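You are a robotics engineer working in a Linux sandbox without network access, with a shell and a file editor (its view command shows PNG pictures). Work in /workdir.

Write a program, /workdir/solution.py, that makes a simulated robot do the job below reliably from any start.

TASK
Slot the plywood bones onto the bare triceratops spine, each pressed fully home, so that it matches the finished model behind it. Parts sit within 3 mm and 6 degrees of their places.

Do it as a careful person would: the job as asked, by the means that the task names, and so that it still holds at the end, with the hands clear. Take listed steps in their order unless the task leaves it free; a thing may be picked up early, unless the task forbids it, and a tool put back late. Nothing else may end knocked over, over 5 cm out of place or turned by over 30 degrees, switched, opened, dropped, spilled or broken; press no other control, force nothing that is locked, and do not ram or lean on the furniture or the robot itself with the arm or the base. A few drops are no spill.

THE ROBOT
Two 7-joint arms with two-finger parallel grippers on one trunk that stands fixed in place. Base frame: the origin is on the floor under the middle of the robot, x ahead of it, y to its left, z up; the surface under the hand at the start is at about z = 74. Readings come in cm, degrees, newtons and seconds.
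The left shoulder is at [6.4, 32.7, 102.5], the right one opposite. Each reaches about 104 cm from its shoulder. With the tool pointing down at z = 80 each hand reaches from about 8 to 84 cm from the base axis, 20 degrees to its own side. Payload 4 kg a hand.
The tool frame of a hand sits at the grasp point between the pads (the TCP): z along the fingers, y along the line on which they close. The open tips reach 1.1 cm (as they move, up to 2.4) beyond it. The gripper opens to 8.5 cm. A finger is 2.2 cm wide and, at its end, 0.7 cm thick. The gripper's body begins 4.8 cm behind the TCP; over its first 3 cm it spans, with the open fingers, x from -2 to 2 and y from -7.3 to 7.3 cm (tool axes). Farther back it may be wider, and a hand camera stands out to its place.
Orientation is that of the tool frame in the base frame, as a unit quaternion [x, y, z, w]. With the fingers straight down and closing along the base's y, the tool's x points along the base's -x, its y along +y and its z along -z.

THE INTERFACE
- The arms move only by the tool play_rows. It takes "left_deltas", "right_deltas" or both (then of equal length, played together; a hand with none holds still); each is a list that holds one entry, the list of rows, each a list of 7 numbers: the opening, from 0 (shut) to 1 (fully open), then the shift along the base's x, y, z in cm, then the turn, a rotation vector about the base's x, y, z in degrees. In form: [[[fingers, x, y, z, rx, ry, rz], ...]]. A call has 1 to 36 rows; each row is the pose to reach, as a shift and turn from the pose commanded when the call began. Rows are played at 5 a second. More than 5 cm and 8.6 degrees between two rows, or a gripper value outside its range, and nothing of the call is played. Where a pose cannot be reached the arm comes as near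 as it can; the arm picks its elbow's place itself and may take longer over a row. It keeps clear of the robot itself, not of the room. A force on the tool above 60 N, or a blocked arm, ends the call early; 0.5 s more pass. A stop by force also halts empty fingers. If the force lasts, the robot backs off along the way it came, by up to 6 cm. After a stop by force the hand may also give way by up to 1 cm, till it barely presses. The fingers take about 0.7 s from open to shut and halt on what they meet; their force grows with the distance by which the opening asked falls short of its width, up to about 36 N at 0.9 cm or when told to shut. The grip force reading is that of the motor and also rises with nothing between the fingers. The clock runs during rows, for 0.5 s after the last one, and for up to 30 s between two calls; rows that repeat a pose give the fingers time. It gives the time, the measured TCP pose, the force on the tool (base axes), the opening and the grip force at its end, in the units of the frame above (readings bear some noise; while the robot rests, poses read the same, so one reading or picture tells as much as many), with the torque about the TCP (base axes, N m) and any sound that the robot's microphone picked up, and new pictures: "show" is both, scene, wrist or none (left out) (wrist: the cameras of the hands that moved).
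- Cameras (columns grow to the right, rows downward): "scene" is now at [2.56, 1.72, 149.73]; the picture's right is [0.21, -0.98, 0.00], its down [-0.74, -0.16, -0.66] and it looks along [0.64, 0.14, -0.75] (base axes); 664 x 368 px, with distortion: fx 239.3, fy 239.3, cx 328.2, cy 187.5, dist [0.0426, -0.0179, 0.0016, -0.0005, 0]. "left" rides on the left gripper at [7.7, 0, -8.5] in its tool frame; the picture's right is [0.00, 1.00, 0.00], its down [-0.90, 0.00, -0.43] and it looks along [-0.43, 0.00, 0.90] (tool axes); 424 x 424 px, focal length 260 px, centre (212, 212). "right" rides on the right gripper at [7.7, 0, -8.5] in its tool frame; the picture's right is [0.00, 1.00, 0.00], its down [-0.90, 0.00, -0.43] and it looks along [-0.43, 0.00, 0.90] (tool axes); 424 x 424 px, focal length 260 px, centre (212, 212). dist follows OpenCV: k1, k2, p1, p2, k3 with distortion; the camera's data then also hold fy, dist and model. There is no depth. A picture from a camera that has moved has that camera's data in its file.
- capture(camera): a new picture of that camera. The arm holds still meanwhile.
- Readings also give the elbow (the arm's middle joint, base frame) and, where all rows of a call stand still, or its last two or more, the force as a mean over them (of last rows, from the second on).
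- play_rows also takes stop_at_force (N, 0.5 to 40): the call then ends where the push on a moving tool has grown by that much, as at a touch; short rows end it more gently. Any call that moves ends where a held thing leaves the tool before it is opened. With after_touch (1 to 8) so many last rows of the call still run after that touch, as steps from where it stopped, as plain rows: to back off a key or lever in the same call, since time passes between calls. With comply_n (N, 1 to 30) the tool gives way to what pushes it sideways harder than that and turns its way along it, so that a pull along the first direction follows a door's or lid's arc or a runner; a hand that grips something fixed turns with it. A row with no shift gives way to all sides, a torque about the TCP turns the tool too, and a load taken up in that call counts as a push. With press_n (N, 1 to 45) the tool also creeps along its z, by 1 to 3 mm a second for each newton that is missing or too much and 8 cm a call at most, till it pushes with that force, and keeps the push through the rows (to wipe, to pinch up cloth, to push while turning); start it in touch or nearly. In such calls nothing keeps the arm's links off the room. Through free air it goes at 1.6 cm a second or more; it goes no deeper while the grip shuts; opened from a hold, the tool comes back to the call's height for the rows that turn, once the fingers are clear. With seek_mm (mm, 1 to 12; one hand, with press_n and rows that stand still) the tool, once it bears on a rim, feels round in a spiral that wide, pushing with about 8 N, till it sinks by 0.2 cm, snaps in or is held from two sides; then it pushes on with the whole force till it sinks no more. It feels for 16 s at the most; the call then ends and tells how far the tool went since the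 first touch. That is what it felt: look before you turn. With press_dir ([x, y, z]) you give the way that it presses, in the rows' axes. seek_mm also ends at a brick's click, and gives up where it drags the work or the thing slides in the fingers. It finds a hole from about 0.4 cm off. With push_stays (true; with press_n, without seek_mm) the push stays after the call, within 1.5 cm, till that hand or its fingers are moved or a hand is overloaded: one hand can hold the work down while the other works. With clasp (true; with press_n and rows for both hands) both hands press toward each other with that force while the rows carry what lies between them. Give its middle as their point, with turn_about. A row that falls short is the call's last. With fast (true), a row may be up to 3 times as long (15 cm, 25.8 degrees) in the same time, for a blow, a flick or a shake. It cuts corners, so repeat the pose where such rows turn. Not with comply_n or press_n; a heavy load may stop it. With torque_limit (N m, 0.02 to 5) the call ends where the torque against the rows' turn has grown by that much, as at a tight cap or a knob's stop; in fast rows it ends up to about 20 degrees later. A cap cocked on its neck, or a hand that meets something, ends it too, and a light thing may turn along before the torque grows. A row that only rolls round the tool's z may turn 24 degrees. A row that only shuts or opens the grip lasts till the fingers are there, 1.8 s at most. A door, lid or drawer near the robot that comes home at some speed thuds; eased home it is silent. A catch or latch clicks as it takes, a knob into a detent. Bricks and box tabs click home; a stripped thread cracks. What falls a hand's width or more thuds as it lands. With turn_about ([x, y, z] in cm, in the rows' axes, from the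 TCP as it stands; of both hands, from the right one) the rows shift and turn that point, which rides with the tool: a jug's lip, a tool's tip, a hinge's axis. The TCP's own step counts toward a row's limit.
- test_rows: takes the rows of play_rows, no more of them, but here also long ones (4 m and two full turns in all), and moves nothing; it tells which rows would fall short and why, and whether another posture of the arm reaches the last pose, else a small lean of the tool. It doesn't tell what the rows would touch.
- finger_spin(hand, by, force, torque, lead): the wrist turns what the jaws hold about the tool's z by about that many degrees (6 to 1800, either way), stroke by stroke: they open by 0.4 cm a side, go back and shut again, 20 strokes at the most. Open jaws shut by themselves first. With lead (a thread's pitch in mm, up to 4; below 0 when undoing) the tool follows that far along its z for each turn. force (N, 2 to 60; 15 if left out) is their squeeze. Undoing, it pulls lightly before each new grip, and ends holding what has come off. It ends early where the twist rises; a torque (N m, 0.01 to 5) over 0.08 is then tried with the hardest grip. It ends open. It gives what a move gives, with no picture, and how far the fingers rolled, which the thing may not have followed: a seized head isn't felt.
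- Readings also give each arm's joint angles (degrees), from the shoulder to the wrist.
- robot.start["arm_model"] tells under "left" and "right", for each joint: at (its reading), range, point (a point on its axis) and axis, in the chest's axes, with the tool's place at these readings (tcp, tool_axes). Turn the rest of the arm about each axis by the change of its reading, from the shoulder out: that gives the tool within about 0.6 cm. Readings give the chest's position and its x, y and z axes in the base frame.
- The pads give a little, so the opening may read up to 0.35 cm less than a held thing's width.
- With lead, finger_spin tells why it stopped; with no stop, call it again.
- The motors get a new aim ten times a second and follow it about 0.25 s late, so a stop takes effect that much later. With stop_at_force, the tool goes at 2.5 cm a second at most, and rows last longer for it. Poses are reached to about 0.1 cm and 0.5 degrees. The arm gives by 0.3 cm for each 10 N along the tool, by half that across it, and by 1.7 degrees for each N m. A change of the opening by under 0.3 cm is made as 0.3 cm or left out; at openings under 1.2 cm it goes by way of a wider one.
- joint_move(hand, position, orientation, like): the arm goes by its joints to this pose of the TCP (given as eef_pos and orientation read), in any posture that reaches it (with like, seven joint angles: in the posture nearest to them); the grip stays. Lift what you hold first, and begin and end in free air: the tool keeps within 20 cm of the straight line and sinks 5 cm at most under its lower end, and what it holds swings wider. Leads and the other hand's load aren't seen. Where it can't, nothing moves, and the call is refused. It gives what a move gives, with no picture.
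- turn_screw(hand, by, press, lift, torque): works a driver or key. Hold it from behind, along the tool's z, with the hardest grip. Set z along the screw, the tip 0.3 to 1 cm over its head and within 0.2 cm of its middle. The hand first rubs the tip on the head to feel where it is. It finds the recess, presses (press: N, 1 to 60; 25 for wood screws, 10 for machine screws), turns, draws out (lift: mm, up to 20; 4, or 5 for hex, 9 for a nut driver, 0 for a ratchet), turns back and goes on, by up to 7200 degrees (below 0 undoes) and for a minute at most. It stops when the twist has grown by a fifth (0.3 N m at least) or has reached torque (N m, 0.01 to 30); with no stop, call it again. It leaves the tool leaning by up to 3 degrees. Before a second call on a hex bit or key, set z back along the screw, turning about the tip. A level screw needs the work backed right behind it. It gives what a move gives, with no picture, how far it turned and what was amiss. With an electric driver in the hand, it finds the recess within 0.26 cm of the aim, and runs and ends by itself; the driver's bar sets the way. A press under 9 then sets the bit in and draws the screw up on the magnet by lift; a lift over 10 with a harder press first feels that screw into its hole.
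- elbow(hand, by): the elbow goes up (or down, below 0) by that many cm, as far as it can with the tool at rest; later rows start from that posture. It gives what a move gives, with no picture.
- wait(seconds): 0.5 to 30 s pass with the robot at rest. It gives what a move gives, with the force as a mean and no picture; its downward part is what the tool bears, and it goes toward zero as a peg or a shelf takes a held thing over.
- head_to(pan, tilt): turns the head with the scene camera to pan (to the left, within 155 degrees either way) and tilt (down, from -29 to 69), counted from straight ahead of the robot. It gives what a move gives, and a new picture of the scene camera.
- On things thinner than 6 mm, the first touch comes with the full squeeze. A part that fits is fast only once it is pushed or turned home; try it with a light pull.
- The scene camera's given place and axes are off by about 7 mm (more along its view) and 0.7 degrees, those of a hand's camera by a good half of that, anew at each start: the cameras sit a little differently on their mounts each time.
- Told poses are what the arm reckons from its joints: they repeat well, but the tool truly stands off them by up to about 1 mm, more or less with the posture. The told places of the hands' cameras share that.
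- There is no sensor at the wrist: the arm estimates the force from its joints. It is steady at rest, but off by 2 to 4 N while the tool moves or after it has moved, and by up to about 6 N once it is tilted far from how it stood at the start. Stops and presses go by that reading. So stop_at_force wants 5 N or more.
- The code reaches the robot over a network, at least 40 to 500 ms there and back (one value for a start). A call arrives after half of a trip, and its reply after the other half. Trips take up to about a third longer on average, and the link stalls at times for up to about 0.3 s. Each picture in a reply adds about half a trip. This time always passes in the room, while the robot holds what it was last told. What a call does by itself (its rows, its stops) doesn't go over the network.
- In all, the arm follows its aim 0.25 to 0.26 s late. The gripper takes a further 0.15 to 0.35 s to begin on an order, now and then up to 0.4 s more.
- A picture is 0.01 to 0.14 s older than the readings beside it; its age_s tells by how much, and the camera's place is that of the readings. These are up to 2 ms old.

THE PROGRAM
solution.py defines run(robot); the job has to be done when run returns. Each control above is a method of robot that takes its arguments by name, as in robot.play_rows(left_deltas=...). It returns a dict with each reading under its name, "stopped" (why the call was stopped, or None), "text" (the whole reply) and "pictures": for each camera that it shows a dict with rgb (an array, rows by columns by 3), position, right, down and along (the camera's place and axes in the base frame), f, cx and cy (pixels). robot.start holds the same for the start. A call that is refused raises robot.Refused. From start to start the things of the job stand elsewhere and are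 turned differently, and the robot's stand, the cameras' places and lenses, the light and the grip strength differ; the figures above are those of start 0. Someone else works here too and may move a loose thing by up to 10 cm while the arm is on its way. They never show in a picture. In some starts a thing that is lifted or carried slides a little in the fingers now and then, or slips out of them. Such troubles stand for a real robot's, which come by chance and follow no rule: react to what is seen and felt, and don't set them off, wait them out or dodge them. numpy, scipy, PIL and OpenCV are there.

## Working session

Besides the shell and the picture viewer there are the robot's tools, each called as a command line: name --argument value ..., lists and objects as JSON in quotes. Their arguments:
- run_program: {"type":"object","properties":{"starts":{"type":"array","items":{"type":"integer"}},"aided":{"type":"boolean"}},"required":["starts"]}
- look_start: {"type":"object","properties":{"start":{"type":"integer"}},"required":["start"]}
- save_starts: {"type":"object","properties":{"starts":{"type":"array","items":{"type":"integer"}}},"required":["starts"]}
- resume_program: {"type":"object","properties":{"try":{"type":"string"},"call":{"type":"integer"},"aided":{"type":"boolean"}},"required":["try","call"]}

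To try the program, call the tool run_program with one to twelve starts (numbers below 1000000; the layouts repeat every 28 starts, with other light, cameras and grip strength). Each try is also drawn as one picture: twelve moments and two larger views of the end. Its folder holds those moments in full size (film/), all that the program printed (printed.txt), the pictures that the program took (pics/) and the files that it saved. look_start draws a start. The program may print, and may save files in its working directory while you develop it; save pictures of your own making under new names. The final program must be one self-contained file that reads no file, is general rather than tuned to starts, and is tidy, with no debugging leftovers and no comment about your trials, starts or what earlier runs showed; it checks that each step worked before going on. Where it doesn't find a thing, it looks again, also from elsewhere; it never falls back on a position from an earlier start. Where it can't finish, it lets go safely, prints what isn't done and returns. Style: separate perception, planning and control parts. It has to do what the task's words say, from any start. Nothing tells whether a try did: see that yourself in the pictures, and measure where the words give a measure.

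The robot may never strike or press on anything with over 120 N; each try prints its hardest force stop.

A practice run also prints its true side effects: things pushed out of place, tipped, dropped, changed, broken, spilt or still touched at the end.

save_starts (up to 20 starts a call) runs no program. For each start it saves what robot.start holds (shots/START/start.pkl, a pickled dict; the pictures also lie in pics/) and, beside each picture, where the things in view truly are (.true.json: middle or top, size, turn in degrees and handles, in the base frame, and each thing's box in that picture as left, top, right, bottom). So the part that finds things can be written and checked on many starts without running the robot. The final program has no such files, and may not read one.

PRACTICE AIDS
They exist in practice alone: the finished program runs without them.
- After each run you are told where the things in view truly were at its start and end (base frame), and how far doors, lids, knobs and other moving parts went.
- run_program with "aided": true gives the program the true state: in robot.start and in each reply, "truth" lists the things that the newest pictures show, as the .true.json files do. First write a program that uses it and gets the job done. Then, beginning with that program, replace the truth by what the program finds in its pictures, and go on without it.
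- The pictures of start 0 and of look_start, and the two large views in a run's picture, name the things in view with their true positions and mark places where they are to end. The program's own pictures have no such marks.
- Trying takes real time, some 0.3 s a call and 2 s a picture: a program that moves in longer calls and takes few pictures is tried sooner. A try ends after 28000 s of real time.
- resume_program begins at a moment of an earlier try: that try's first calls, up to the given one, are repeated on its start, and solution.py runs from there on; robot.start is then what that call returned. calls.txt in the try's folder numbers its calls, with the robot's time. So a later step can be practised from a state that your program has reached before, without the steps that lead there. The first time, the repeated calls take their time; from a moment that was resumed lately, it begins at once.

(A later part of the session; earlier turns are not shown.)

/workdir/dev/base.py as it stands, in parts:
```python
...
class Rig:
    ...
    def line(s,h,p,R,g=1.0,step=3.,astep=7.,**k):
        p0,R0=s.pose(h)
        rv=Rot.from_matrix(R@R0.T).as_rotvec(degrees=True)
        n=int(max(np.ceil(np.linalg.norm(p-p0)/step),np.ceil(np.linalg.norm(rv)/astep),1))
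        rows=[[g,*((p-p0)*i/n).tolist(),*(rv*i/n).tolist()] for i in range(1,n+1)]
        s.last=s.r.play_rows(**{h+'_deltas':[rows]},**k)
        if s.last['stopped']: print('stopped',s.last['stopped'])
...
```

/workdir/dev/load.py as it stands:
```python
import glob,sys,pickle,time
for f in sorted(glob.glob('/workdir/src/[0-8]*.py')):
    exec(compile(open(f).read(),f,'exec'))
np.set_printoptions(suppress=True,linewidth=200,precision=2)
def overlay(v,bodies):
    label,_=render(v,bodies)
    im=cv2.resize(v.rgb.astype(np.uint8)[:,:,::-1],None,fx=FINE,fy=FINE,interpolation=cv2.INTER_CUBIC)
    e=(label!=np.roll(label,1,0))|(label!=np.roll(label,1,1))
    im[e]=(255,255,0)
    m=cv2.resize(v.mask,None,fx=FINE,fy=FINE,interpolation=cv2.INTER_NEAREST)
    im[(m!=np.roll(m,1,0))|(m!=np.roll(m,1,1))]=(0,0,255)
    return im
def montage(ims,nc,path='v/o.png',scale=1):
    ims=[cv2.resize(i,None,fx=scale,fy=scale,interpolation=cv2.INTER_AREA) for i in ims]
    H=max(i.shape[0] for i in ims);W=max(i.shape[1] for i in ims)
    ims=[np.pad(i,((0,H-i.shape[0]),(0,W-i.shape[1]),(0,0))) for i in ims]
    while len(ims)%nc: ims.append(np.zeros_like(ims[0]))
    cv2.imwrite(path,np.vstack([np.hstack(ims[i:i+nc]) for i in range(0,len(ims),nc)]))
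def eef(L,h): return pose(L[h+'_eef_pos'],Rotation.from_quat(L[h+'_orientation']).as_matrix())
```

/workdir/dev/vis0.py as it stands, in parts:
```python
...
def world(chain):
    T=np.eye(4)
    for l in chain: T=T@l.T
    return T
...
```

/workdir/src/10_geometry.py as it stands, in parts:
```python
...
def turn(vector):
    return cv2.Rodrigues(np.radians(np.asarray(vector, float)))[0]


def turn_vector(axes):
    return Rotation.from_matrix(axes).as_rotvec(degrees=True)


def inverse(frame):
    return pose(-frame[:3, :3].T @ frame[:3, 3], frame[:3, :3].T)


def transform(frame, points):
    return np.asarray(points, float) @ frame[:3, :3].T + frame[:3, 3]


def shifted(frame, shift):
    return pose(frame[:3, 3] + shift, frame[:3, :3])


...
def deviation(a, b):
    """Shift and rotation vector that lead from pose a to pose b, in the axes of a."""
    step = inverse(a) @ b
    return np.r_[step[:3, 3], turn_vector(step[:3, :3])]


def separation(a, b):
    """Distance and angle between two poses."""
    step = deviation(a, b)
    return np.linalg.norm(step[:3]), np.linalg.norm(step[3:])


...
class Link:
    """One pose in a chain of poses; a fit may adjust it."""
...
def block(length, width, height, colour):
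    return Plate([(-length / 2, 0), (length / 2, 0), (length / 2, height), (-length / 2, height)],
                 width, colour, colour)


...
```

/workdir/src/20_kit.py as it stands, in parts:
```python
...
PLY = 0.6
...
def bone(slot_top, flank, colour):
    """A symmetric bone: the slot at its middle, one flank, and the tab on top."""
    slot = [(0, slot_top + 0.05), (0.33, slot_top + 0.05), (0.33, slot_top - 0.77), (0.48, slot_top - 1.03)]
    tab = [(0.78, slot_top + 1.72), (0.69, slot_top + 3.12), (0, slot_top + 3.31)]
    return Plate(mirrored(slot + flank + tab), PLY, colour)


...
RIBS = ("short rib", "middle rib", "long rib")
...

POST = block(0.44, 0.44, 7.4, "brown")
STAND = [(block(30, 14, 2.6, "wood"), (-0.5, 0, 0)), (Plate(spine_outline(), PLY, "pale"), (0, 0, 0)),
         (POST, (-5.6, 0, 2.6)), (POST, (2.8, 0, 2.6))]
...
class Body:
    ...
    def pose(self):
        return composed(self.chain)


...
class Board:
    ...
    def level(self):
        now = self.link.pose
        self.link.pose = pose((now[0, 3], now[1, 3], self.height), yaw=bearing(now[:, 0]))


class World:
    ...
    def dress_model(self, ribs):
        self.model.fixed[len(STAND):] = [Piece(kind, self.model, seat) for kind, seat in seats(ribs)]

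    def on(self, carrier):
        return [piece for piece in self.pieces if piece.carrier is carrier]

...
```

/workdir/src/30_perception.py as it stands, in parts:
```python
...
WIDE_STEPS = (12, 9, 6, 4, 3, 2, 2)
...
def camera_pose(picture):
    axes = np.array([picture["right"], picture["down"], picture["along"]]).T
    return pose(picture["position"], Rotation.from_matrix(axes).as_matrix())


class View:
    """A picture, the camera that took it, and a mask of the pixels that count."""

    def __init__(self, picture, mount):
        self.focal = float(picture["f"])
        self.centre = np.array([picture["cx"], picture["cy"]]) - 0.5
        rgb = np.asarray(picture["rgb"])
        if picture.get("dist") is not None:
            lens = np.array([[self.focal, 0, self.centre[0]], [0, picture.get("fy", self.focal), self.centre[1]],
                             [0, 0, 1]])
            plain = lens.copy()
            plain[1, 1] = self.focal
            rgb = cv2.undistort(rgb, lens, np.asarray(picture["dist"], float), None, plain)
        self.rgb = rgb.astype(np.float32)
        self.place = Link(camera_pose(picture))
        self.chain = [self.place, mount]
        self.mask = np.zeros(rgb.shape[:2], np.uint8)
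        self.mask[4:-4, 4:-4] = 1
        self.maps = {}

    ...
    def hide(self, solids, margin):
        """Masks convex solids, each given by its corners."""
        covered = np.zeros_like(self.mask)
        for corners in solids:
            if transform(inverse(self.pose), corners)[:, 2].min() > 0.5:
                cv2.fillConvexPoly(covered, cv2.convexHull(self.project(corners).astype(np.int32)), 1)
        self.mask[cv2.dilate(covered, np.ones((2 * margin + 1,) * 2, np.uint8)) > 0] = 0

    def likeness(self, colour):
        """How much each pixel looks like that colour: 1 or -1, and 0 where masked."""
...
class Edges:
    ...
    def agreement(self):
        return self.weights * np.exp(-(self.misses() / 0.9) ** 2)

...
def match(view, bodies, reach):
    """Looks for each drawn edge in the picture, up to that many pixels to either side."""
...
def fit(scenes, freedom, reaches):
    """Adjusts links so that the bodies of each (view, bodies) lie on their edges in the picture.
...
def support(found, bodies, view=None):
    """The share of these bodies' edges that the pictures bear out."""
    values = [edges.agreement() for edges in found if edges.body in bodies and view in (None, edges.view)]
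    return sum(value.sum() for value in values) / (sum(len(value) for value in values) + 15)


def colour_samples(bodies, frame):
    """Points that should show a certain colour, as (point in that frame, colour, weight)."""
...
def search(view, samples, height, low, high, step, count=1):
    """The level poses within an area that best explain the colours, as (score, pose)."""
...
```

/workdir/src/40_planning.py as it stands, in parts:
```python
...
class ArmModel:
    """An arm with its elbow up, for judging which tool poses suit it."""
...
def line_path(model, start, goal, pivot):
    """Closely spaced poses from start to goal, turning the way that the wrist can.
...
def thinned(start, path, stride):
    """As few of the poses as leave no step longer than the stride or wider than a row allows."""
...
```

View /workdir/start0/pics/000_scene.png

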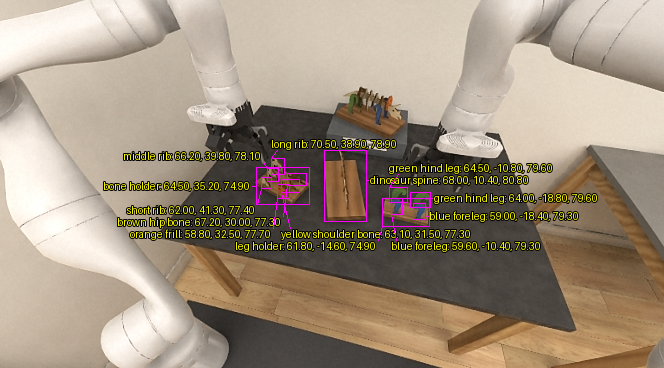

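```bash
cd /workdir && rm -f dev/g1.pkl dev/t1.pkl && cat > dev/u1.py <<'E'
exec(open('dev/load.py').read())
for r in ('006_start12','007_start12','005_start9'):
    S=pickle.load(open(f'runs/{r}/shots.pkl','rb'))
    for s in S[:30]:
        h=s['hand']; T=camera_pose(s['pic'])@inverse(CAMERA); E=eef(s['last'],h)
        print(r[:3],s['tag'][:18].ljust(18),h[0],(T[:3,3]-E[:3,3]).round(2),turn_vector(T[:3,:3]@E[:3,:3].T).round(2),E[:3,3].round(0),np.round(s['last'][h+'_joint angles']).astype(int), s['pic'].get('age_s'))
print(S[0]['pic'].keys(), S[0]['pic']['position'],S[0]['pic']['right'],S[0]['last'].keys())
st=pickle.load(open('shots/0/start.pkl','rb'))
for h in HANDS: print(st['arm_model'][h]['range'])
for s in range(0,28,3):
    st=pickle.load(open(f'shots/{s}/start.pkl','rb'))
    print(s,*[(st[h+'_eef_pos'],np.round(st[h+'_joint angles']).astype(int).tolist()) for h in HANDS])
E
python3 dev/u1.py
```

```text
006 brown hip bone hel l [0.05 0.08 0.03] [ 0.1  -0.02 -0.1 ] [53. 36. 81.] [-15  40 -18  99  18  43  56] 0.054
006 brown hip bone fac r [ 0.05  0.02 -0.05] [ 0.03 -0.14 -0.08] [ 42.  -3. 106.] [  1  16 -10 111 -60  61 -66] 0.028
006 brown hip bone own l [ 0.06  0.08 -0.01] [ 0.01 -0.11 -0.07] [ 42.   8. 103.] [ 23  20 -17  86   6  75 -40] 0.051
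006 brown hip bone hov l [ 0.09  0.08 -0.02] [ 0.06 -0.01 -0.09] [56.  7. 93.] [ 16  42 -23  71  16  71   6] 0.029
006 brown hip bone in  l [0.07 0.07 0.01] [-0.04 -0.08 -0.09] [56.  7. 90.] [ 16  43 -23  74  17  66   5] 0.038
006 brown hip bone aft l [ 0.06  0.07 -0.  ] [ 0.07 -0.05 -0.09] [56.  7. 99.] [ 16  39 -23  64  14  79   8] 0.025
006 yellow shoulder bo l [0.07 0.06 0.03] [ 0.05 -0.12 -0.18] [49. 34. 81.] [-18  38 -24 107  22  40  49] 0.03
006 yellow shoulder bo r [ 0.05  0.07 -0.03] [ 0.12 -0.09 -0.09] [ 42.  -3. 106.] [  0  16 -10 111 -60  61 -65] 0.028
006 yellow shoulder bo l [ 0.11  0.15 -0.03] [ 0.12 -0.02 -0.06] [ 42.   8. 103.] [ 18  20 -23  86   8  75 -42] 0.038
006 yellow shoulder bo l [ 0.08  0.03 -0.  ] [-0.02  0.03 -0.1 ] [48. -1. 92.] [ 22  41 -30  76  20  69  -9] 0.046
006 yellow shoulder bo l [0.07 0.08 0.02] [ 0.02 -0.06 -0.09] [48. -1. 90.] [ 23  42 -29  78  21  65 -10] 0.049
006 yellow shoulder bo l [0.07 0.02 0.06] [-0.03 -0.02 -0.18] [48. -1. 98.] [ 23  38 -30  70  18  77  -7] 0.052
006 middle rib held    l [0.07 0.04 0.02] [ 0.13 -0.1  -0.02] [46. 42. 82.] [-34  35 -29 110  25  41  58] 0.048
006 middle rib face    r [ 0.02  0.09 -0.  ] [ 0.1  -0.1  -0.12] [ 41.  -6. 102.] [  1  16  -8 111 -51  60 -68] 0.054
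006 middle rib own     l [ 0.08  0.07 -0.01] [ 0.04 -0.1  -0.03] [ 42.   8. 103.] [ 31  19  -4  87   1  74 -36] 0.034
006 middle rib hover   l [0.06 0.06 0.  ] [ 0.11 -0.12 -0.15] [54.  5. 93.] [ 24  39 -11  73   8  68  10] 0.046
006 middle rib in      l [ 0.08  0.02 -0.  ] [ 0.03 -0.07 -0.05] [54.  5. 90.] [ 24  41 -11  76   8  64   9] 0.035
006 middle rib after   l [0.08 0.06 0.03] [ 0.07 -0.   -0.07] [54.  5. 99.] [ 24  37 -12  66   7  78  10] 0.028
006 long rib held      l [0.05 0.04 0.04] [ 0.05 -0.01 -0.03] [50. 45. 84.] [-23  34 -12 102   9  44  74] 0.04
006 long rib face      r [ 0.02  0.07 -0.01] [ 0.1  -0.09 -0.12] [ 41.  -6. 102.] [  1  16  -8 111 -51  60 -68] 0.026
006 long rib own       l [ 0.04  0.06 -0.01] [ 0.05 -0.02 -0.1 ] [ 42.   8. 103.] [ 25  20 -14  86   5  75 -39] 0.039
006 long rib hover     l [0.05 0.04 0.03] [ 0.02 -0.07 -0.15] [52.  3. 93.] [ 23  40 -20  73  13  70   2] 0.044
006 long rib in        l [0.06 0.04 0.03] [ 0.   -0.04 -0.15] [52.  3. 90.] [ 23  42 -19  76  14  65   2] 0.047
006 long rib after     l [0.08 0.05 0.01] [ 0.08 -0.05 -0.06] [52.  3. 99.] [ 23  37 -20  67  12  78   3] 0.037
006 short rib held     l [0.1  0.04 0.02] [-0.01 -0.04 -0.09] [42. 41. 81.] [-23  31 -15 120  15  32  66] 0.043
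006 short rib face     r [ 0.02  0.07 -0.01] [ 0.1  -0.09 -0.12] [ 41.  -6. 102.] [  1  16  -8 111 -51  60 -68] 0.042
006 short rib own      l [0.08 0.07 0.02] [-0.   -0.1  -0.07] [ 42.   8. 103.] [ 39  19   6  87  -2  74 -32] 0.028
006 short rib hover    l [0.05 0.06 0.  ] [-0.   -0.14 -0.01] [50.  1. 92.] [35 37 -2 76  1 66  8] 0.04
006 short rib in       l [0.05 0.06 0.03] [-0.   -0.01 -0.16] [50.  1. 89.] [35 39 -2 79  1 62  8] 0.03
006 short rib after    l [ 0.11  0.06 -0.01] [ 0.14 -0.06 -0.03] [50.  1. 99.] [35 34 -2 69  1 76  8] 0.032
007 blue foreleg held  r [-0.    0.07 -0.  ] [-0.01 -0.18 -0.06] [ 59. -27.  85.] [ 11  41   7  84  -5  55 -81] 0.037
007 blue foreleg face  l [0.03 0.08 0.05] [ 0.05 -0.11 -0.07] [ 42.   1. 106.] [  9  15  -3 110 -62  61 -67] 0.03
007 blue foreleg own   r [ 0.05  0.06 -0.02] [ 0.   -0.06 -0.02] [ 42.  -8. 106.] [ 25  19 -14  82   4  80 -39] 0.024
007 gripper a          l [0.03 0.01 0.02] [ 0.01 -0.09 -0.24] [ 42.  11. 115.] [ -4  11   3 104 -60  84 -65] 0.035
007 gripper b          l [ 0.03  0.07 -0.  ] [-0.06 -0.06 -0.06] [ 42.  11. 115.] [ -4  11   3 104 -60  84 -65] 0.044
007 green hind leg hel r [ 0.02  0.07 -0.02] [ 0.07 -0.1  -0.1 ] [ 64. -25.  85.] [ 12  47   8  72  -6  62 -81] 0.045
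007 green hind leg fac l [ 0.    0.02 -0.  ] [ 0.03 -0.05 -0.1 ] [ 42.   1. 106.] [  8  15  -3 110 -62  61 -66] 0.037
007 green hind leg own r [ 0.06  0.1  -0.  ] [-0.05 -0.08  0.01] [ 42.  -8. 106.] [ 25  19 -13  82   4  80 -38] 0.031
007 gripper c          l [0.02 0.06 0.05] [-0.06 -0.06 -0.04] [ 42.  11. 115.] [ -5  11   3 104 -60  84 -64] 0.036
007 gripper d          l [0.02 0.06 0.04] [ 0.01  0.01 -0.08] [ 42.  11. 115.] [ -5  11   3 104 -60  84 -64] 0.048Traceback (most recent call last):
  File "/workdir/dev/u1.py", line 5, in <module>
    h=s['hand']; T=camera_pose(s['pic'])@inverse(CAMERA); E=eef(s['last'],h)
                                                                ~^^^^^^^^
KeyError: 'last'
```

```bash
cd /workdir && cat > dev/u1.py <<'E'
exec(open('dev/load.py').read())
S=pickle.load(open(f'runs/007_start12/shots.pkl','rb'))
print(S[0]['pic'].keys(), S[0]['pic']['position'],S[0]['pic']['right'],S[0]['last'].keys())
print(S[0]['last']['text'])
print(S[0]['truth'])
st=pickle.load(open('shots/0/start.pkl','rb'))
for h in HANDS: print(st['arm_model'][h])
for s in range(0,28,2):
    st=pickle.load(open(f'shots/{s}/start.pkl','rb'))
    print(s,*[(st[h+'_eef_pos'],np.round(st[h+'_joint angles']).astype(int).tolist()) for h in HANDS])
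E
python3 dev/u1.py; cat dev/ex3.py; grep -n -i "refus\|park" runs/00[456]*/printed.txt | head -20
```

```text
dict_keys(['position', 'right', 'down', 'along', 'f', 'cx', 'cy', 'age_s', 'rgb']) [ 60.5  -33.99  93.28] [-0.98 -0.2  -0.  ] dict_keys(['stopped', 'text', 't', 'left_eef_pos', 'left_orientation', 'left_contact_force', 'left_mean force', 'left_ft_torque', 'left_finger_gap', 'left_grasp_force', 'left_joint angles', 'left_elbow', 'right_eef_pos', 'right_orientation', 'right_contact_force', 'right_mean force', 'right_ft_torque', 'right_finger_gap', 'right_grasp_force', 'right_joint angles', 'right_elbow', "right joints allow a turn about the tool's z of", 'chest position', 'chest axes', 'head pan, tilt'])
t: 83.4
left_eef_pos: [41.98, 29.97, 105.03]
left_orientation: [1.0, 0.0, 0.002, 0.001]
left_contact_force: [-1.1, 0.4, -0.8]
left_mean force: [-1.1, 0.44, -0.8]
left_ft_torque: [0.06, -0.2, 0.08]
left_finger_gap: 8.52
left_grasp_force: 0.1
left_joint angles: [4.3, 7.8, -0.2, 97.4, -0.1, 74.7, -4.4]
left_elbow: [11.71, 33.1, 144.17]
right_eef_pos: [58.97, -26.54, 84.83]
right_orientation: [0.775, -0.632, -0.001, 0.001]
right_contact_force: [0.1, -0.2, 0.5]
right_mean force: [0.03, -0.19, 0.26]
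right_ft_torque: [0.0, -0.08, 0.02]
right_finger_gap: 0.6
right_grasp_force: 29.3
right_joint angles: [10.8, 41.3, 6.8, 84.4, -5.4, 54.7, -81.0]
right_elbow: [33.39, -28.32, 133.99]
right joints allow a turn about the tool's z of: [130.0, -300.0]
chest position: [0.02, 0.01, 102.48]
chest axes: [[1.0, 0.0, 0.0], [0.0, 1.0, 0.0], [0.0, 0.0, 1.0]]
head pan, tilt: [5.2, 54.5]
[{'name': 'dinosaur spine', 'centre': [51.2, 2.2, 80.8], 'size': [31.1, 14.0, 13.6], 'yaw': -135.0, 'tilt': 0, 'foot_top_z': [74.0, 87.6]}, {'name': 'middle rib', 'centre': [45.9, 42.3, 78.1], 'size': [0.6, 5.3, 6.9], 'yaw': -158.0, 'tilt': 0, 'foot_top_z': [74.7, 81.6]}, {'name': 'long rib', 'centre': [49.7, 44.6, 78.9], 'size': [0.6, 5.9, 8.5], 'yaw': -158.0, 'tilt': 0, 'foot_top_z': [74.7, 83.2]}, {'name': 'short rib', 'centre': [41.8, 40.6, 77.4], 'size': [0.6, 4.5, 5.5], 'yaw': -158.0, 'tilt': 0, 'foot_top_z': [74.7, 80.2]}, {'name': 'brown hip bone', 'centre': [53.2, 35.7, 77.3], 'size': [0.6, 9.0, 5.3], 'yaw': -158.0, 'tilt': 0, 'foot_top_z': [74.7, 80.0]}, {'name': 'green hind leg', 'centre': [63.9, -25.4, 79.6], 'size': [4.8, 0.6, 9.8], 'yaw': -78.0, 'tilt': 0, 'foot_top_z': [74.7, 84.5]}, {'name': 'green hind leg', 'centre': [65.6, -33.2, 79.6], 'size': [4.8, 0.6, 9.8], 'yaw': -78.0, 'tilt': 0, 'foot_top_z': [74.7, 84.5]}, {'name': 'yellow shoulder bone', 'centre': [49.2, 34.1, 77.3], 'size': [0.6, 9.0, 5.3], 'yaw': -158.0, 'tilt': 0, 'foot_top_z': [74.7, 80.0]}, {'name': 'blue foreleg', 'centre': [59.0, -26.5, 79.3], 'size': [4.6, 0.6, 9.2], 'yaw': -78.0, 'tilt': 0, 'foot_top_z': [74.7, 83.9]}, {'name': 'blue foreleg', 'centre': [60.7, -34.3, 79.3], 'size': [4.6, 0.6, 9.2], 'yaw': -78.0, 'tilt': 0, 'foot_top_z': [74.7, 83.9]}, {'name': 'orange frill', 'centre': [45.3, 32.0, 77.7], 'size': [0.6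, 6.0, 6.1], 'yaw': -158.0, 'tilt': 0, 'foot_top_z': [74.7, 80.8]}, {'name': 'leg holder', 'centre': [62.3, -29.8, 74.9], 'size': [16.0, 7.8, 1.8], 'yaw': -78.0, 'tilt': 0, 'foot_top_z': [74.0, 75.8]}, {'name': 'bone holder', 'centre': [47.7, 37.8, 74.9], 'size': [19.0, 11.6, 1.8], 'yaw': -68.0, 'tilt': 0, 'foot_top_z': [74.0, 75.8]}, {'name': 'finished model', 'centre': [90.7, 4.2, 90.6], 'size': [31.1, 14.0, 15.2], 'yaw': -115.0, 'tilt': 0, 'foot_top_z': [83.0, 98.2]}]
{'at': [125.67, -41.86, 76.17, 90.58, 41.03, 98.66, 133.52], 'range': [[-175.0, 175.0], [-126.0, 126.0], [-175.0, 175.0], [2.0, 145.0], [-175.0, 175.0], [-117.0, 117.0], [-175.0, 175.0]], 'point': [[6.0, 33.0, -12.84], [6.44, 32.69, 0.0], [15.14, 43.72, 15.67], [22.93, 54.84, 31.75], [36.74, 39.63, 35.33], [43.94, 32.03, 36.94], [43.96, 32.01, 20.19]], 'axis': [[0.0, 0.0, -1.0], [0.8124, -0.5831, 0.0], [0.3891, 0.5421, 0.7448], [0.6158, 0.4482, -0.648], [0.6811, -0.7163, 0.1519], [0.7245, 0.6892, 0.0012], [0.0018, -0.0001, -1.0]], 'slides': [False, False, False, False, False, False, False], 'tcp': [43.98, 32.01, 5.99], 'tool_axes': [[-1.0, -0.0008, -0.0018], [-0.0008, 1.0, -0.0001], [0.0018, -0.0001, -1.0]]}
{'at': [4.77, 18.88, -32.66, 78.16, 10.09, 85.87, 143.25], 'range': [[-175.0, 175.0], [-126.0, 126.0], [-175.0, 175.0], [2.0, 145.0], [-175.0, 175.0], [-117.0, 117.0], [-175.0, 175.0]], 'point': [[6.0, -33.0, -12.84], [6.04, -33.54, 0.0], [12.88, -33.61, 19.91], [19.3, -32.53, 39.92], [35.59, -19.59, 38.53], [44.04, -13.26, 37.76], [44.03, -13.25, 21.01]], 'axis': [[0.0, 0.0, 1.0], [-0.0831, 0.9965, 0.0], [-0.3224, -0.0269, -0.9462], [-0.5788, 0.7966, 0.1746], [-0.7993, -0.5966, 0.0724], [-0.5982, 0.8014, -0.0002], [0.0002, 0.0003, 1.0]], 'slides': [False, False, False, False, False, False, False], 'tcp':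 [44.03, -13.25, 6.81], 'tool_axes': [[-1.0, 0.0002, 0.0002], [0.0002, 1.0, -0.0003], [-0.0002, -0.0003, -1.0]]}
0 ([43.99, 31.97, 108.47], [126, -42, 76, 91, 41, 99, 134]) ([44.03, -13.28, 109.29], [5, 19, -33, 78, 10, 86, 143])
2 ([48.28, 24.96, 104.85], [-8, 19, -26, 85, 8, 78, 161]) ([51.12, -18.19, 99.42], [-10, 33, -48, 83, 24, 75, 141])
4 ([43.41, 15.1, 104.79], [-7, 21, -45, 87, 15, 78, 140]) ([45.53, -29.73, 109.62], [-44, 29, -80, 83, 29, 91, 146])
6 ([47.5, 26.41, 101.67], [-33, 31, -66, 91, 29, 78, 144]) ([44.27, -12.38, 109.09], [6, 20, -33, 77, 10, 86, 142])
8 ([50.12, 20.96, 103.28], [-15, 28, -48, 81, 21, 80, 146]) ([52.11, -15.29, 100.45], [-3, 33, -41, 78, 21, 77, 142])
10 ([47.86, 25.78, 108.04], [-28, 26, -60, 80, 22, 86, 150]) ([43.99, -13.3, 109.01], [5, 19, -32, 79, 10, 85, 144])
12 ([48.83, 23.81, 107.12], [-18, 24, -45, 79, 16, 84, 153]) ([43.22, -15.65, 108.29], [-4, 18, -41, 83, 12, 84, 144])
14 ([51.1, 18.52, 101.87], [-8, 30, -43, 80, 20, 78, 145]) ([51.96, -16.06, 99.91], [-4, 32, -41, 79, 21, 76, 142])
16 ([44.55, 60.61, 104.73], [-19, 24, 26, 78, -10, 81, -135]) ([45.06, -30.34, 105.59], [-47, 36, -87, 90, 36, 88, 139])
18 ([45.29, 7.8, 107.49], [20, 23, -20, 74, 8, 85, 141]) ([43.47, -32.62, 106.3], [-53, 36, -92, 92, 36, 90, 140])
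20 ([40.86, 21.11, 109.32], [-4, 9, -28, 89, 4, 83, 157]) ([42.21, -63.41, 100.78], [-32, 24, 12, 83, -5, 73, -135])
22 ([46.66, 41.84, 106.13], [36, 26, 73, 88, -24, 85, -142]) ([37.35, -4.21, 107.37], [38, 16, -5, 82, 2, 82, 136])
24 ([51.59, 16.84, 99.54], [-5, 32, -41, 81, 21, 75, 143]) ([49.24, -23.06, 106.39], [-26, 32, -68, 79, 30, 88, 140])
26 ([47.69, 25.98, 104.62], [-8, 18, -24, 87, 8, 77, 164]) ([51.94, -16.06, 100.95], [-3, 32, -40, 78, 20, 77, 143])
def run(robot):
    g=Rig(robot)
    T={}
    for t in robot.start['truth']: T.setdefault(t['name'],[]).append(t)
    sp=T['dinosaur spine'][0]; A=sp['yaw']; O=np.r_[sp['centre'][:2],74]+Rz(A)@[0.575,0,0]
    g.log('left','start'); g.log('right','start')
    print(robot.test_rows(left_deltas=[[[1,0,0,0,0,0,0],[1,60,0,0,0,0,0]]]))
    g.go('left',[42,30,105],down(0)); g.log('left','home')
    g.go('right',[42,-30,105],down(0)); g.log('right','home')
    def best(h,p,a):
        hd=heading(h,p,DOWN); return a if abs(wrap(a-hd))<=90 else a+180
    SHOW=np.array([42,8,103.])
    first=True
    for name,x,floor,above in [('brown hip bone',-7,11.5,3.3),('yellow shoulder bone',4.2,11.07,3.3),('middle rib',-4.2,11.68,3.3),('long rib',-1.4,11.68,3.3),('short rib',1.4,11.37,3.3),('orange frill',7.6,10.27,4.9)]:
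        h='left'; t=T[name][0]; p=np.r_[t['centre'][:2],t['foot_top_z'][1]+0.9]
        R=down(best(h,p,t['yaw']+90))
        g.go(h,np.r_[p[:2],94],R,0.24); g.go(h,p+[0,0,3],R); g.go(h,p,R,step=1); g.log(h,'at '+name)
        g.grip(h,0); g.log(h,'grip'); g.shot(h,name+' held')
        g.go(h,p+[0,0,2],R,step=.7); g.log(h,'lift'); g.go(h,np.r_[p[:2],103],R)
        g.go(h,SHOW,down(0)); g.log(h,'show')
        if first:
            g.go('right',*view_pose(SHOW+[0,0,-3],90,12,23,True)); g.log('right','obs'); first=False
        g.shot('right',name+' face'); g.shot(h,name+' own')
        q=O+Rz(A)@[x,0,floor+above+0.9]; R=down(best(h,q,A+90))
        g.go(h,SHOW+[5,8,0],down(0))
        g.go(h,np.r_[q[:2],100],R); g.go(h,q+[0,0,3],R,step=2); g.go(h,q+[0,0,3],R); g.log(h,'hover'); g.shot(h,name+' hover')
        print('aim',q)
        for i in range(14):
            g.rows(h,[[0,0,0,-0.3,0,0,0]]*3); g.log(h,' down')
            if g.last[h+'_contact_force'][2]>35: break
        g.shot(h,name+' in')
        g.grip(h,0.17); g.log(h,'open')
        g.go(h,np.r_[g.pose(h)[0][:2],100],g.pose(h)[1]); o=g.shot(h,name+' after')
        print([(u['name'],u['centre'],u['yaw'],u['tilt']) for u in o['truth'] if u['name'] in (name,'dinosaur spine')])
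runs/004_start9/printed.txt:23:refused it found no way there; nothing moved
runs/005_start9/printed.txt:10:refused it found no way there; nothing moved
runs/005_start9/printed.txt:12:refused it found no way there; nothing moved
runs/005_start9/printed.txt:19:refused it found no way there; nothing moved
runs/005_start9/printed.txt:33:refused it found no way there; nothing moved
runs/005_start9/printed.txt:35:refused it found no way there; nothing moved
runs/005_start9/printed.txt:37:refused it found no way there; nothing moved
runs/005_start9/printed.txt:39:refused it found no way there; nothing moved
runs/005_start9/printed.txt:42:refused it found no way there; nothing moved
runs/005_start9/printed.txt:44:refused it found no way there; nothing moved
```

```bash
cd /workdir && cat > src/35_estimation.py <<'E'


SURE, FAIR = 0.6, 0.4
STANDING = (2, 2, 0.05, 0.08, 0.08, 5)
MOUNT_PLAY = (0.4, 0.4, 0.4, 0.5, 0.5, 0.5)
ARM_PLAY = (0.04, 0.04, 0.04, 0.07, 0.07, 0.07)
PAIR_PLAY = (0.12, 0.12, 0.12, 0.15, 0.15, 0.15)
GRIP_PLAY = (0.6, 0.08, 0.6, 0.5, 8, 0.5)
SEAT_PLAY = (0.05, 0.05, 0.05, 0.7, 0.7, 0.7)


def best_fit(views, bodies, freedom, guesses, rate, reaches=WIDE_STEPS):
    """Fits from one guess ({link: pose}) after another, and keeps the fit that rates best."""
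    before = {link: link.pose for link in freedom}
    best = (-1, before)
    for guess in guesses:
        for link in freedom:
            link.pose = guess.get(link, before[link])
        rating = rate(fit([(view, bodies) for view in views], freedom, reaches))
        if rating > best[0]:
            best = rating, {link: link.pose for link in freedom}
        if rating > SURE:
            break
    for link, value in (best[1] if best[0] > FAIR else before).items():
        link.pose = value
    return best[0]


def board_support(found, world, board):
    """A board counts as seen only if both its wood and its plywood are."""
    group = world.group(board)
    plywood = support(found, group[1:]) if len(group) > 1 else 1
    return np.sqrt(support(found, group[:1]) * plywood)


def survey(world, view):
    """Finds roughly where the boards stand, in a picture of the whole table. Tells which it missed."""
    missed = []
    for board in [world.spine, *world.holders, world.model]:
        area = ((70, -45), (115, 45)) if board is world.model else ((32, -62), (86, 62))
        group = world.group(board)
        score, place = search(view, colour_samples(group, board.link.pose), board.height, *area, 1.0)[0]
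        if score < 0.12:
            missed.append(board)
            continue
        board.link.pose, board.found = place, True
        view.hide([transform(body.pose, body.plate.points) for body in group], 1)
        view.maps = {}
    return missed


def board_guesses(world, board, view):
    """Where a board was, and then where the colours suggest that it is now."""
    was = board.link.pose
    samples = colour_samples(world.group(board), was)

    def guesses():
        if board.measured:
            yield {board.link: was}
        for _, place in search(view, samples, board.height, was[:2, 3] - 13, was[:2, 3] + 13, 0.5, 3):
            yield {board.link: place}
            if board is world.spine:
                yield {board.link: place @ pose((2 * STAND[0][1][0], 0, 0), yaw=180)}
    return guesses()


def locate(world, board, view, play=ARM_PLAY):
    """Measures where a board stands. Tells whether the view shows it."""
    bodies = [body for body in world.bodies() if body in world.group(board) or is_measured(body, world)]
    seen = best_fit([view], bodies, {board.link: STANDING}, board_guesses(world, board, view),
                    lambda found: board_support(found, world, board)) > FAIR
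    board.measured |= seen
    return seen
E
echo
```

```text
(no output)
```

```bash
cd /workdir && python3 - <<'E'
import re
p='src/30_perception.py'; s=open(p).read()
s=s.replace("""        self.place = Link(camera_pose(picture))
        self.chain = [self.place, mount]
""","""        self.slack = Link()
        self.chain = [Link(camera_pose(picture)), mount, self.slack]
""")
s=s.replace('''"""A picture, the camera that took it, and a mask of the pixels that count."""''','''"""A picture, the camera that took it, and a mask of the pixels that count.

    The camera's pose is the told one, then the error of its mount, then this view's own error.
    """''')
open(p,'w').write(s)
E
cat > src/35_estimation.py <<'E'


SURE, FAIR = 0.6, 0.4
STANDING = (2, 2, 0.06, 0.1, 0.1, 5)
MOUNT_PLAY = (0.4, 0.4, 0.4, 0.5, 0.5, 0.5)
ARM_PLAY = (0.04, 0.04, 0.04, 0.07, 0.07, 0.07)
PAIR_PLAY = (0.12, 0.12, 0.12, 0.15, 0.15, 0.15)
GRIP_PLAY = (0.6, 0.08, 0.6, 0.5, 8, 0.5)
SEAT_PLAY = (0.05, 0.05, 0.05, 0.7, 0.7, 0.7)


def best_fit(scenes, freedom, guesses, rate, reaches=WIDE_STEPS):
    """Fits from one guess ({link: pose}) after another and keeps the best fit, if it is a fair one."""
    for view, _ in scenes:
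        view.slack.pose = np.eye(4)
    before = {link: link.pose for link in freedom}
    best, kept = FAIR, before
    for guess in guesses:
        for link in freedom:
            link.pose = guess.get(link, before[link])
        rating = rate(fit(scenes, freedom, reaches))
        if rating > best:
            best, kept = rating, {link: link.pose for link in freedom}
        for link in freedom:
            link.pose = kept[link]
        if best > SURE:
            break
    return kept is not before


def board_support(found, group, view=None):
    """A board counts as seen only if both its wood and its plywood are."""
    plywood = support(found, group[1:], view) if len(group) > 1 else 1
    return np.sqrt(support(found, group[:1], view) * plywood)


def survey(world, view):
    """Finds roughly where the boards stand, in a picture of the whole table."""
    for board in [world.spine, *world.holders, world.model]:
        group = world.group(board)
        if not board.found:
            area = ((70, -45), (115, 45)) if board is world.model else ((32, -62), (86, 62))
            score, place = search(view, colour_samples(group, board.link.pose), board.height, *area, 1.0)[0]
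            if score > 0.12:
                board.link.pose, board.found = place, True
        if board.found:
            view.hide([transform(body.pose, body.plate.points) for body in group], 1)


def board_guesses(world, board, view):
    """Where a board was, and then where the colours suggest that it is now."""
    was = board.link.pose
    samples = colour_samples(world.group(board), was)
    yield {board.link: was}
    for _, place in search(view, samples, board.height, was[:2, 3] - 13, was[:2, 3] + 13, 0.5, 3):
        yield {board.link: place}
        if board not in world.holders:
            yield {board.link: place @ pose((2 * BASE_OFFSET, 0, 0), yaw=180)}


def locate(world, board, view, play):
    """Measures where a board stands, if the view shows it."""
    group = world.group(board)
    board.level()
    return best_fit([(view, group)], {board.link: STANDING, view.slack: play}, board_guesses(world, board, view),
                    lambda found: board_support(found, group))


def calibrate(world, mount, sightings):
    """Measures a camera's mount from (view, board) pairs in which the boards stood still."""
    scenes = [(view, world.group(board)) for view, board in sightings]
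    freedom = {mount: MOUNT_PLAY, **{board.link: STANDING for _, board in sightings},
               **{view.slack: ARM_PLAY for view, _ in sightings}}
    return best_fit(scenes, freedom, [{}], lambda found: min(board_support(found, group, view) for view, group in scenes))


def rib_evidence(world, view):
    """For each order of the ribs, how well the finished model in this view bears it out."""
    evidence = {}
    for ribs in itertools.permutations(RIBS):
        world.dress_model(ribs)
        found = match(view, world.model.fixed, 2)
        evidence[ribs] = sum((edges.agreement() - 0.4).sum() for edges in found)
    return evidence


def gauge(world, piece, own, other):
    """Measures the spine and a piece held over it, with the holding hand's camera and the other's."""
    spine, mounted = world.group(world.spine), world.on(world.spine)
    world.spine.level()
    freedom = {world.spine.link: STANDING, piece.link: GRIP_PLAY, other.slack: PAIR_PLAY,
               **{bone.link: SEAT_PLAY for bone in mounted}}
    guesses = [{piece.link: piece.link.pose @ pose((x, 0, z), turn((0, angle, 0)))}
               for x, z, angle in ((0, 0, 0), (0, -1, 0), (0, 0, 14), (0, 0, -14), (1.2, 0, 0), (-1.2, 0, 0))]
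    return best_fit([(view, spine + [piece]) for view in (own, other)], freedom, guesses,
                    lambda found: min(board_support(found, spine), support(found, [piece], other)))


def gauge_seated(world, piece, view):
    """Measures how a released piece sits on the spine."""
    spine = world.group(world.spine)
    freedom = {world.spine.link: STANDING, piece.link: (0.1, 0.1, 0.6, 1, 4, 1), view.slack: PAIR_PLAY}
    guesses = [{piece.link: shifted(piece.link.pose, UP * height)} for height in (0, 1.2)]
    return best_fit([(view, spine)], freedom, guesses,
                    lambda found: min(board_support(found, spine), support(found, [piece])))
E
python3 - <<'E'
p='/workdir/src/20_kit.py'; s=open(p).read()
s=s.replace('''POST = block(0.44, 0.44, 7.4, "brown")
STAND = [(block(30, 14, 2.6, "wood"), (-0.5, 0, 0)),''','''BASE_OFFSET = -0.5
POST = block(0.44, 0.44, 7.4, "brown")
STAND = [(block(30, 14, 2.6, "wood"), (BASE_OFFSET, 0, 0)),''')
open(p,'w').write(s)
p='/workdir/src/30_perception.py'; s=open(p).read()
s=s.replace('''        self.mask[cv2.dilate(covered, np.ones((2 * margin + 1,) * 2, np.uint8)) > 0] = 0
''','''        self.mask[cv2.dilate(covered, np.ones((2 * margin + 1,) * 2, np.uint8)) > 0] = 0
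        self.maps = {}
''')
open(p,'w').write(s)
E
cat > src/50_control.py <<'E'
# ======================================================================================
# Control: moving an arm, gripping and pressing
# ======================================================================================

MOST_ROWS = 36
TOUCH = 8
MOST_PUSH = 50


class Rig:
    """The robot and its latest readings."""

    def __init__(self, robot):
        self.robot, self.reading = robot, dict(robot.start)

    def call(self, name, **arguments):
        reply = getattr(self.robot, name)(**arguments)
        self.reading.update(reply)
        return reply


class Arm:
    """One arm. aim is the pose that it was last told; link is where its tool is."""

    def __init__(self, rig, hand):
        self.rig, self.hand, self.found = rig, hand, True
        self.model = ArmModel(rig.robot.start, hand)
        self.bias, self.gap = np.zeros(3), FULL_GAP
        self.aim = self.tool
        self.link, self.mount = Link(self.aim), Link()
        self.calibrated = False

    def read(self, name):
        return np.array(self.rig.reading[f"{self.hand}_{name}"], float)

    @property
    def tool(self):
        return pose(self.read("eef_pos") + self.bias, Rotation.from_quat(self.read("orientation")).as_matrix())

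    @property
    def holding(self):
        return abs(self.read("finger_gap") - PLY) < 0.25 and self.read("grasp_force") > 10

    def picture(self):
        """A picture from the hand's camera, whose told place also gives the tool's pose more finely."""
        picture = self.rig.call("capture", camera=self.hand)["pictures"][self.hand]
        self.link.pose = camera_pose(picture) @ inverse(CAMERA)
        self.bias += 0.4 * (self.link.pose[:3, 3] - self.tool[:3, 3])
        step = 0.35 * deviation(self.aim, self.link.pose)
        self.aim = self.aim @ pose(step[:3], turn(step[3:]))
        return picture

    def play(self, poses, **options):
        """Plays the poses as rows. Tells whether all of them ran."""
        while poses:
            turns = [turn_vector(tool[:3, :3] @ self.aim[:3, :3].T) for tool in poses[:MOST_ROWS]]
            turns = list(itertools.takewhile(lambda vector: np.linalg.norm(vector) < 150, turns))
            rows = [np.r_[self.gap / FULL_GAP, tool[:3, 3] - self.aim[:3, 3], vector].tolist()
                    for tool, vector in zip(poses, turns)]
            reply = self.rig.call("play_rows", **{f"{self.hand}_deltas": [rows]}, **options)
            self.link.pose = self.tool
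            if reply["stopped"]:
                self.aim = self.tool
                return False
            self.aim, poses = poses[len(rows) - 1], poses[len(rows):]
        return True

    def follow(self, legs, stride=4.0, **options):
        """Follows paths one after another, pausing at the corners. Tells whether it arrived."""
        poses = []
        for leg in legs:
            poses += thinned(poses[-1] if poses else self.aim, leg, stride) + leg[-1:]
        self.play(poses + poses[-1:], **options)
        if np.any(np.array(separation(self.tool, poses[-1])) > (0.4, 2.0)):
            self.aim = self.tool
            return False
        return True

    def go(self, goal, stride=1.0, **options):
        """Moves along a straight line. Tells whether it arrived."""
        return self.follow([line_path(self.model, self.aim, goal, np.zeros(3))], stride, **options)

    def feel(self, goal, stride=0.5):
        """Moves along a straight line, stopping at a touch. Tells whether it arrived."""
        return self.go(goal, stride, stop_at_force=TOUCH)

    def grip(self, gap):
        self.gap = gap
        self.play([self.aim] * 3)

    def unwind(self, goal, posture):
        """Goes by the joints to a pose, in that posture. Tells whether it could."""
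        try:
            self.rig.call("joint_move", hand=self.hand, position=goal[:3, 3].tolist(), like=list(posture),
                          orientation=Rotation.from_matrix(goal[:3, :3]).as_quat().tolist())
        except self.rig.robot.Refused:
            return False
        self.aim = self.link.pose = self.tool
        return True

    def press(self, idle):
        """Pushes down harder and harder, giving way sideways. Tells whether something snapped home.

        idle is the force that the arm reads when it touches nothing.
        """
        for _ in range(16):
            force = self.read("contact_force") - idle
            if force[2] > MOST_PUSH - 3 or not self.holding:
                break
            step = np.r_[np.clip(0.008 * force[:2], -0.08, 0.08), -0.35]
            ran = self.play([shifted(self.aim, step * share) for share in (0.5, 1, 1)])
            if "snap" in self.rig.reading["text"]:
                return True
            if not ran:
                break
        return False

    def relax(self):
        """Takes the push off without moving what is held."""
        self.play(thinned(self.aim, line_path(self.model, self.aim, self.tool, np.zeros(3)), 0.5))
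E
```

```text
(no output)
```

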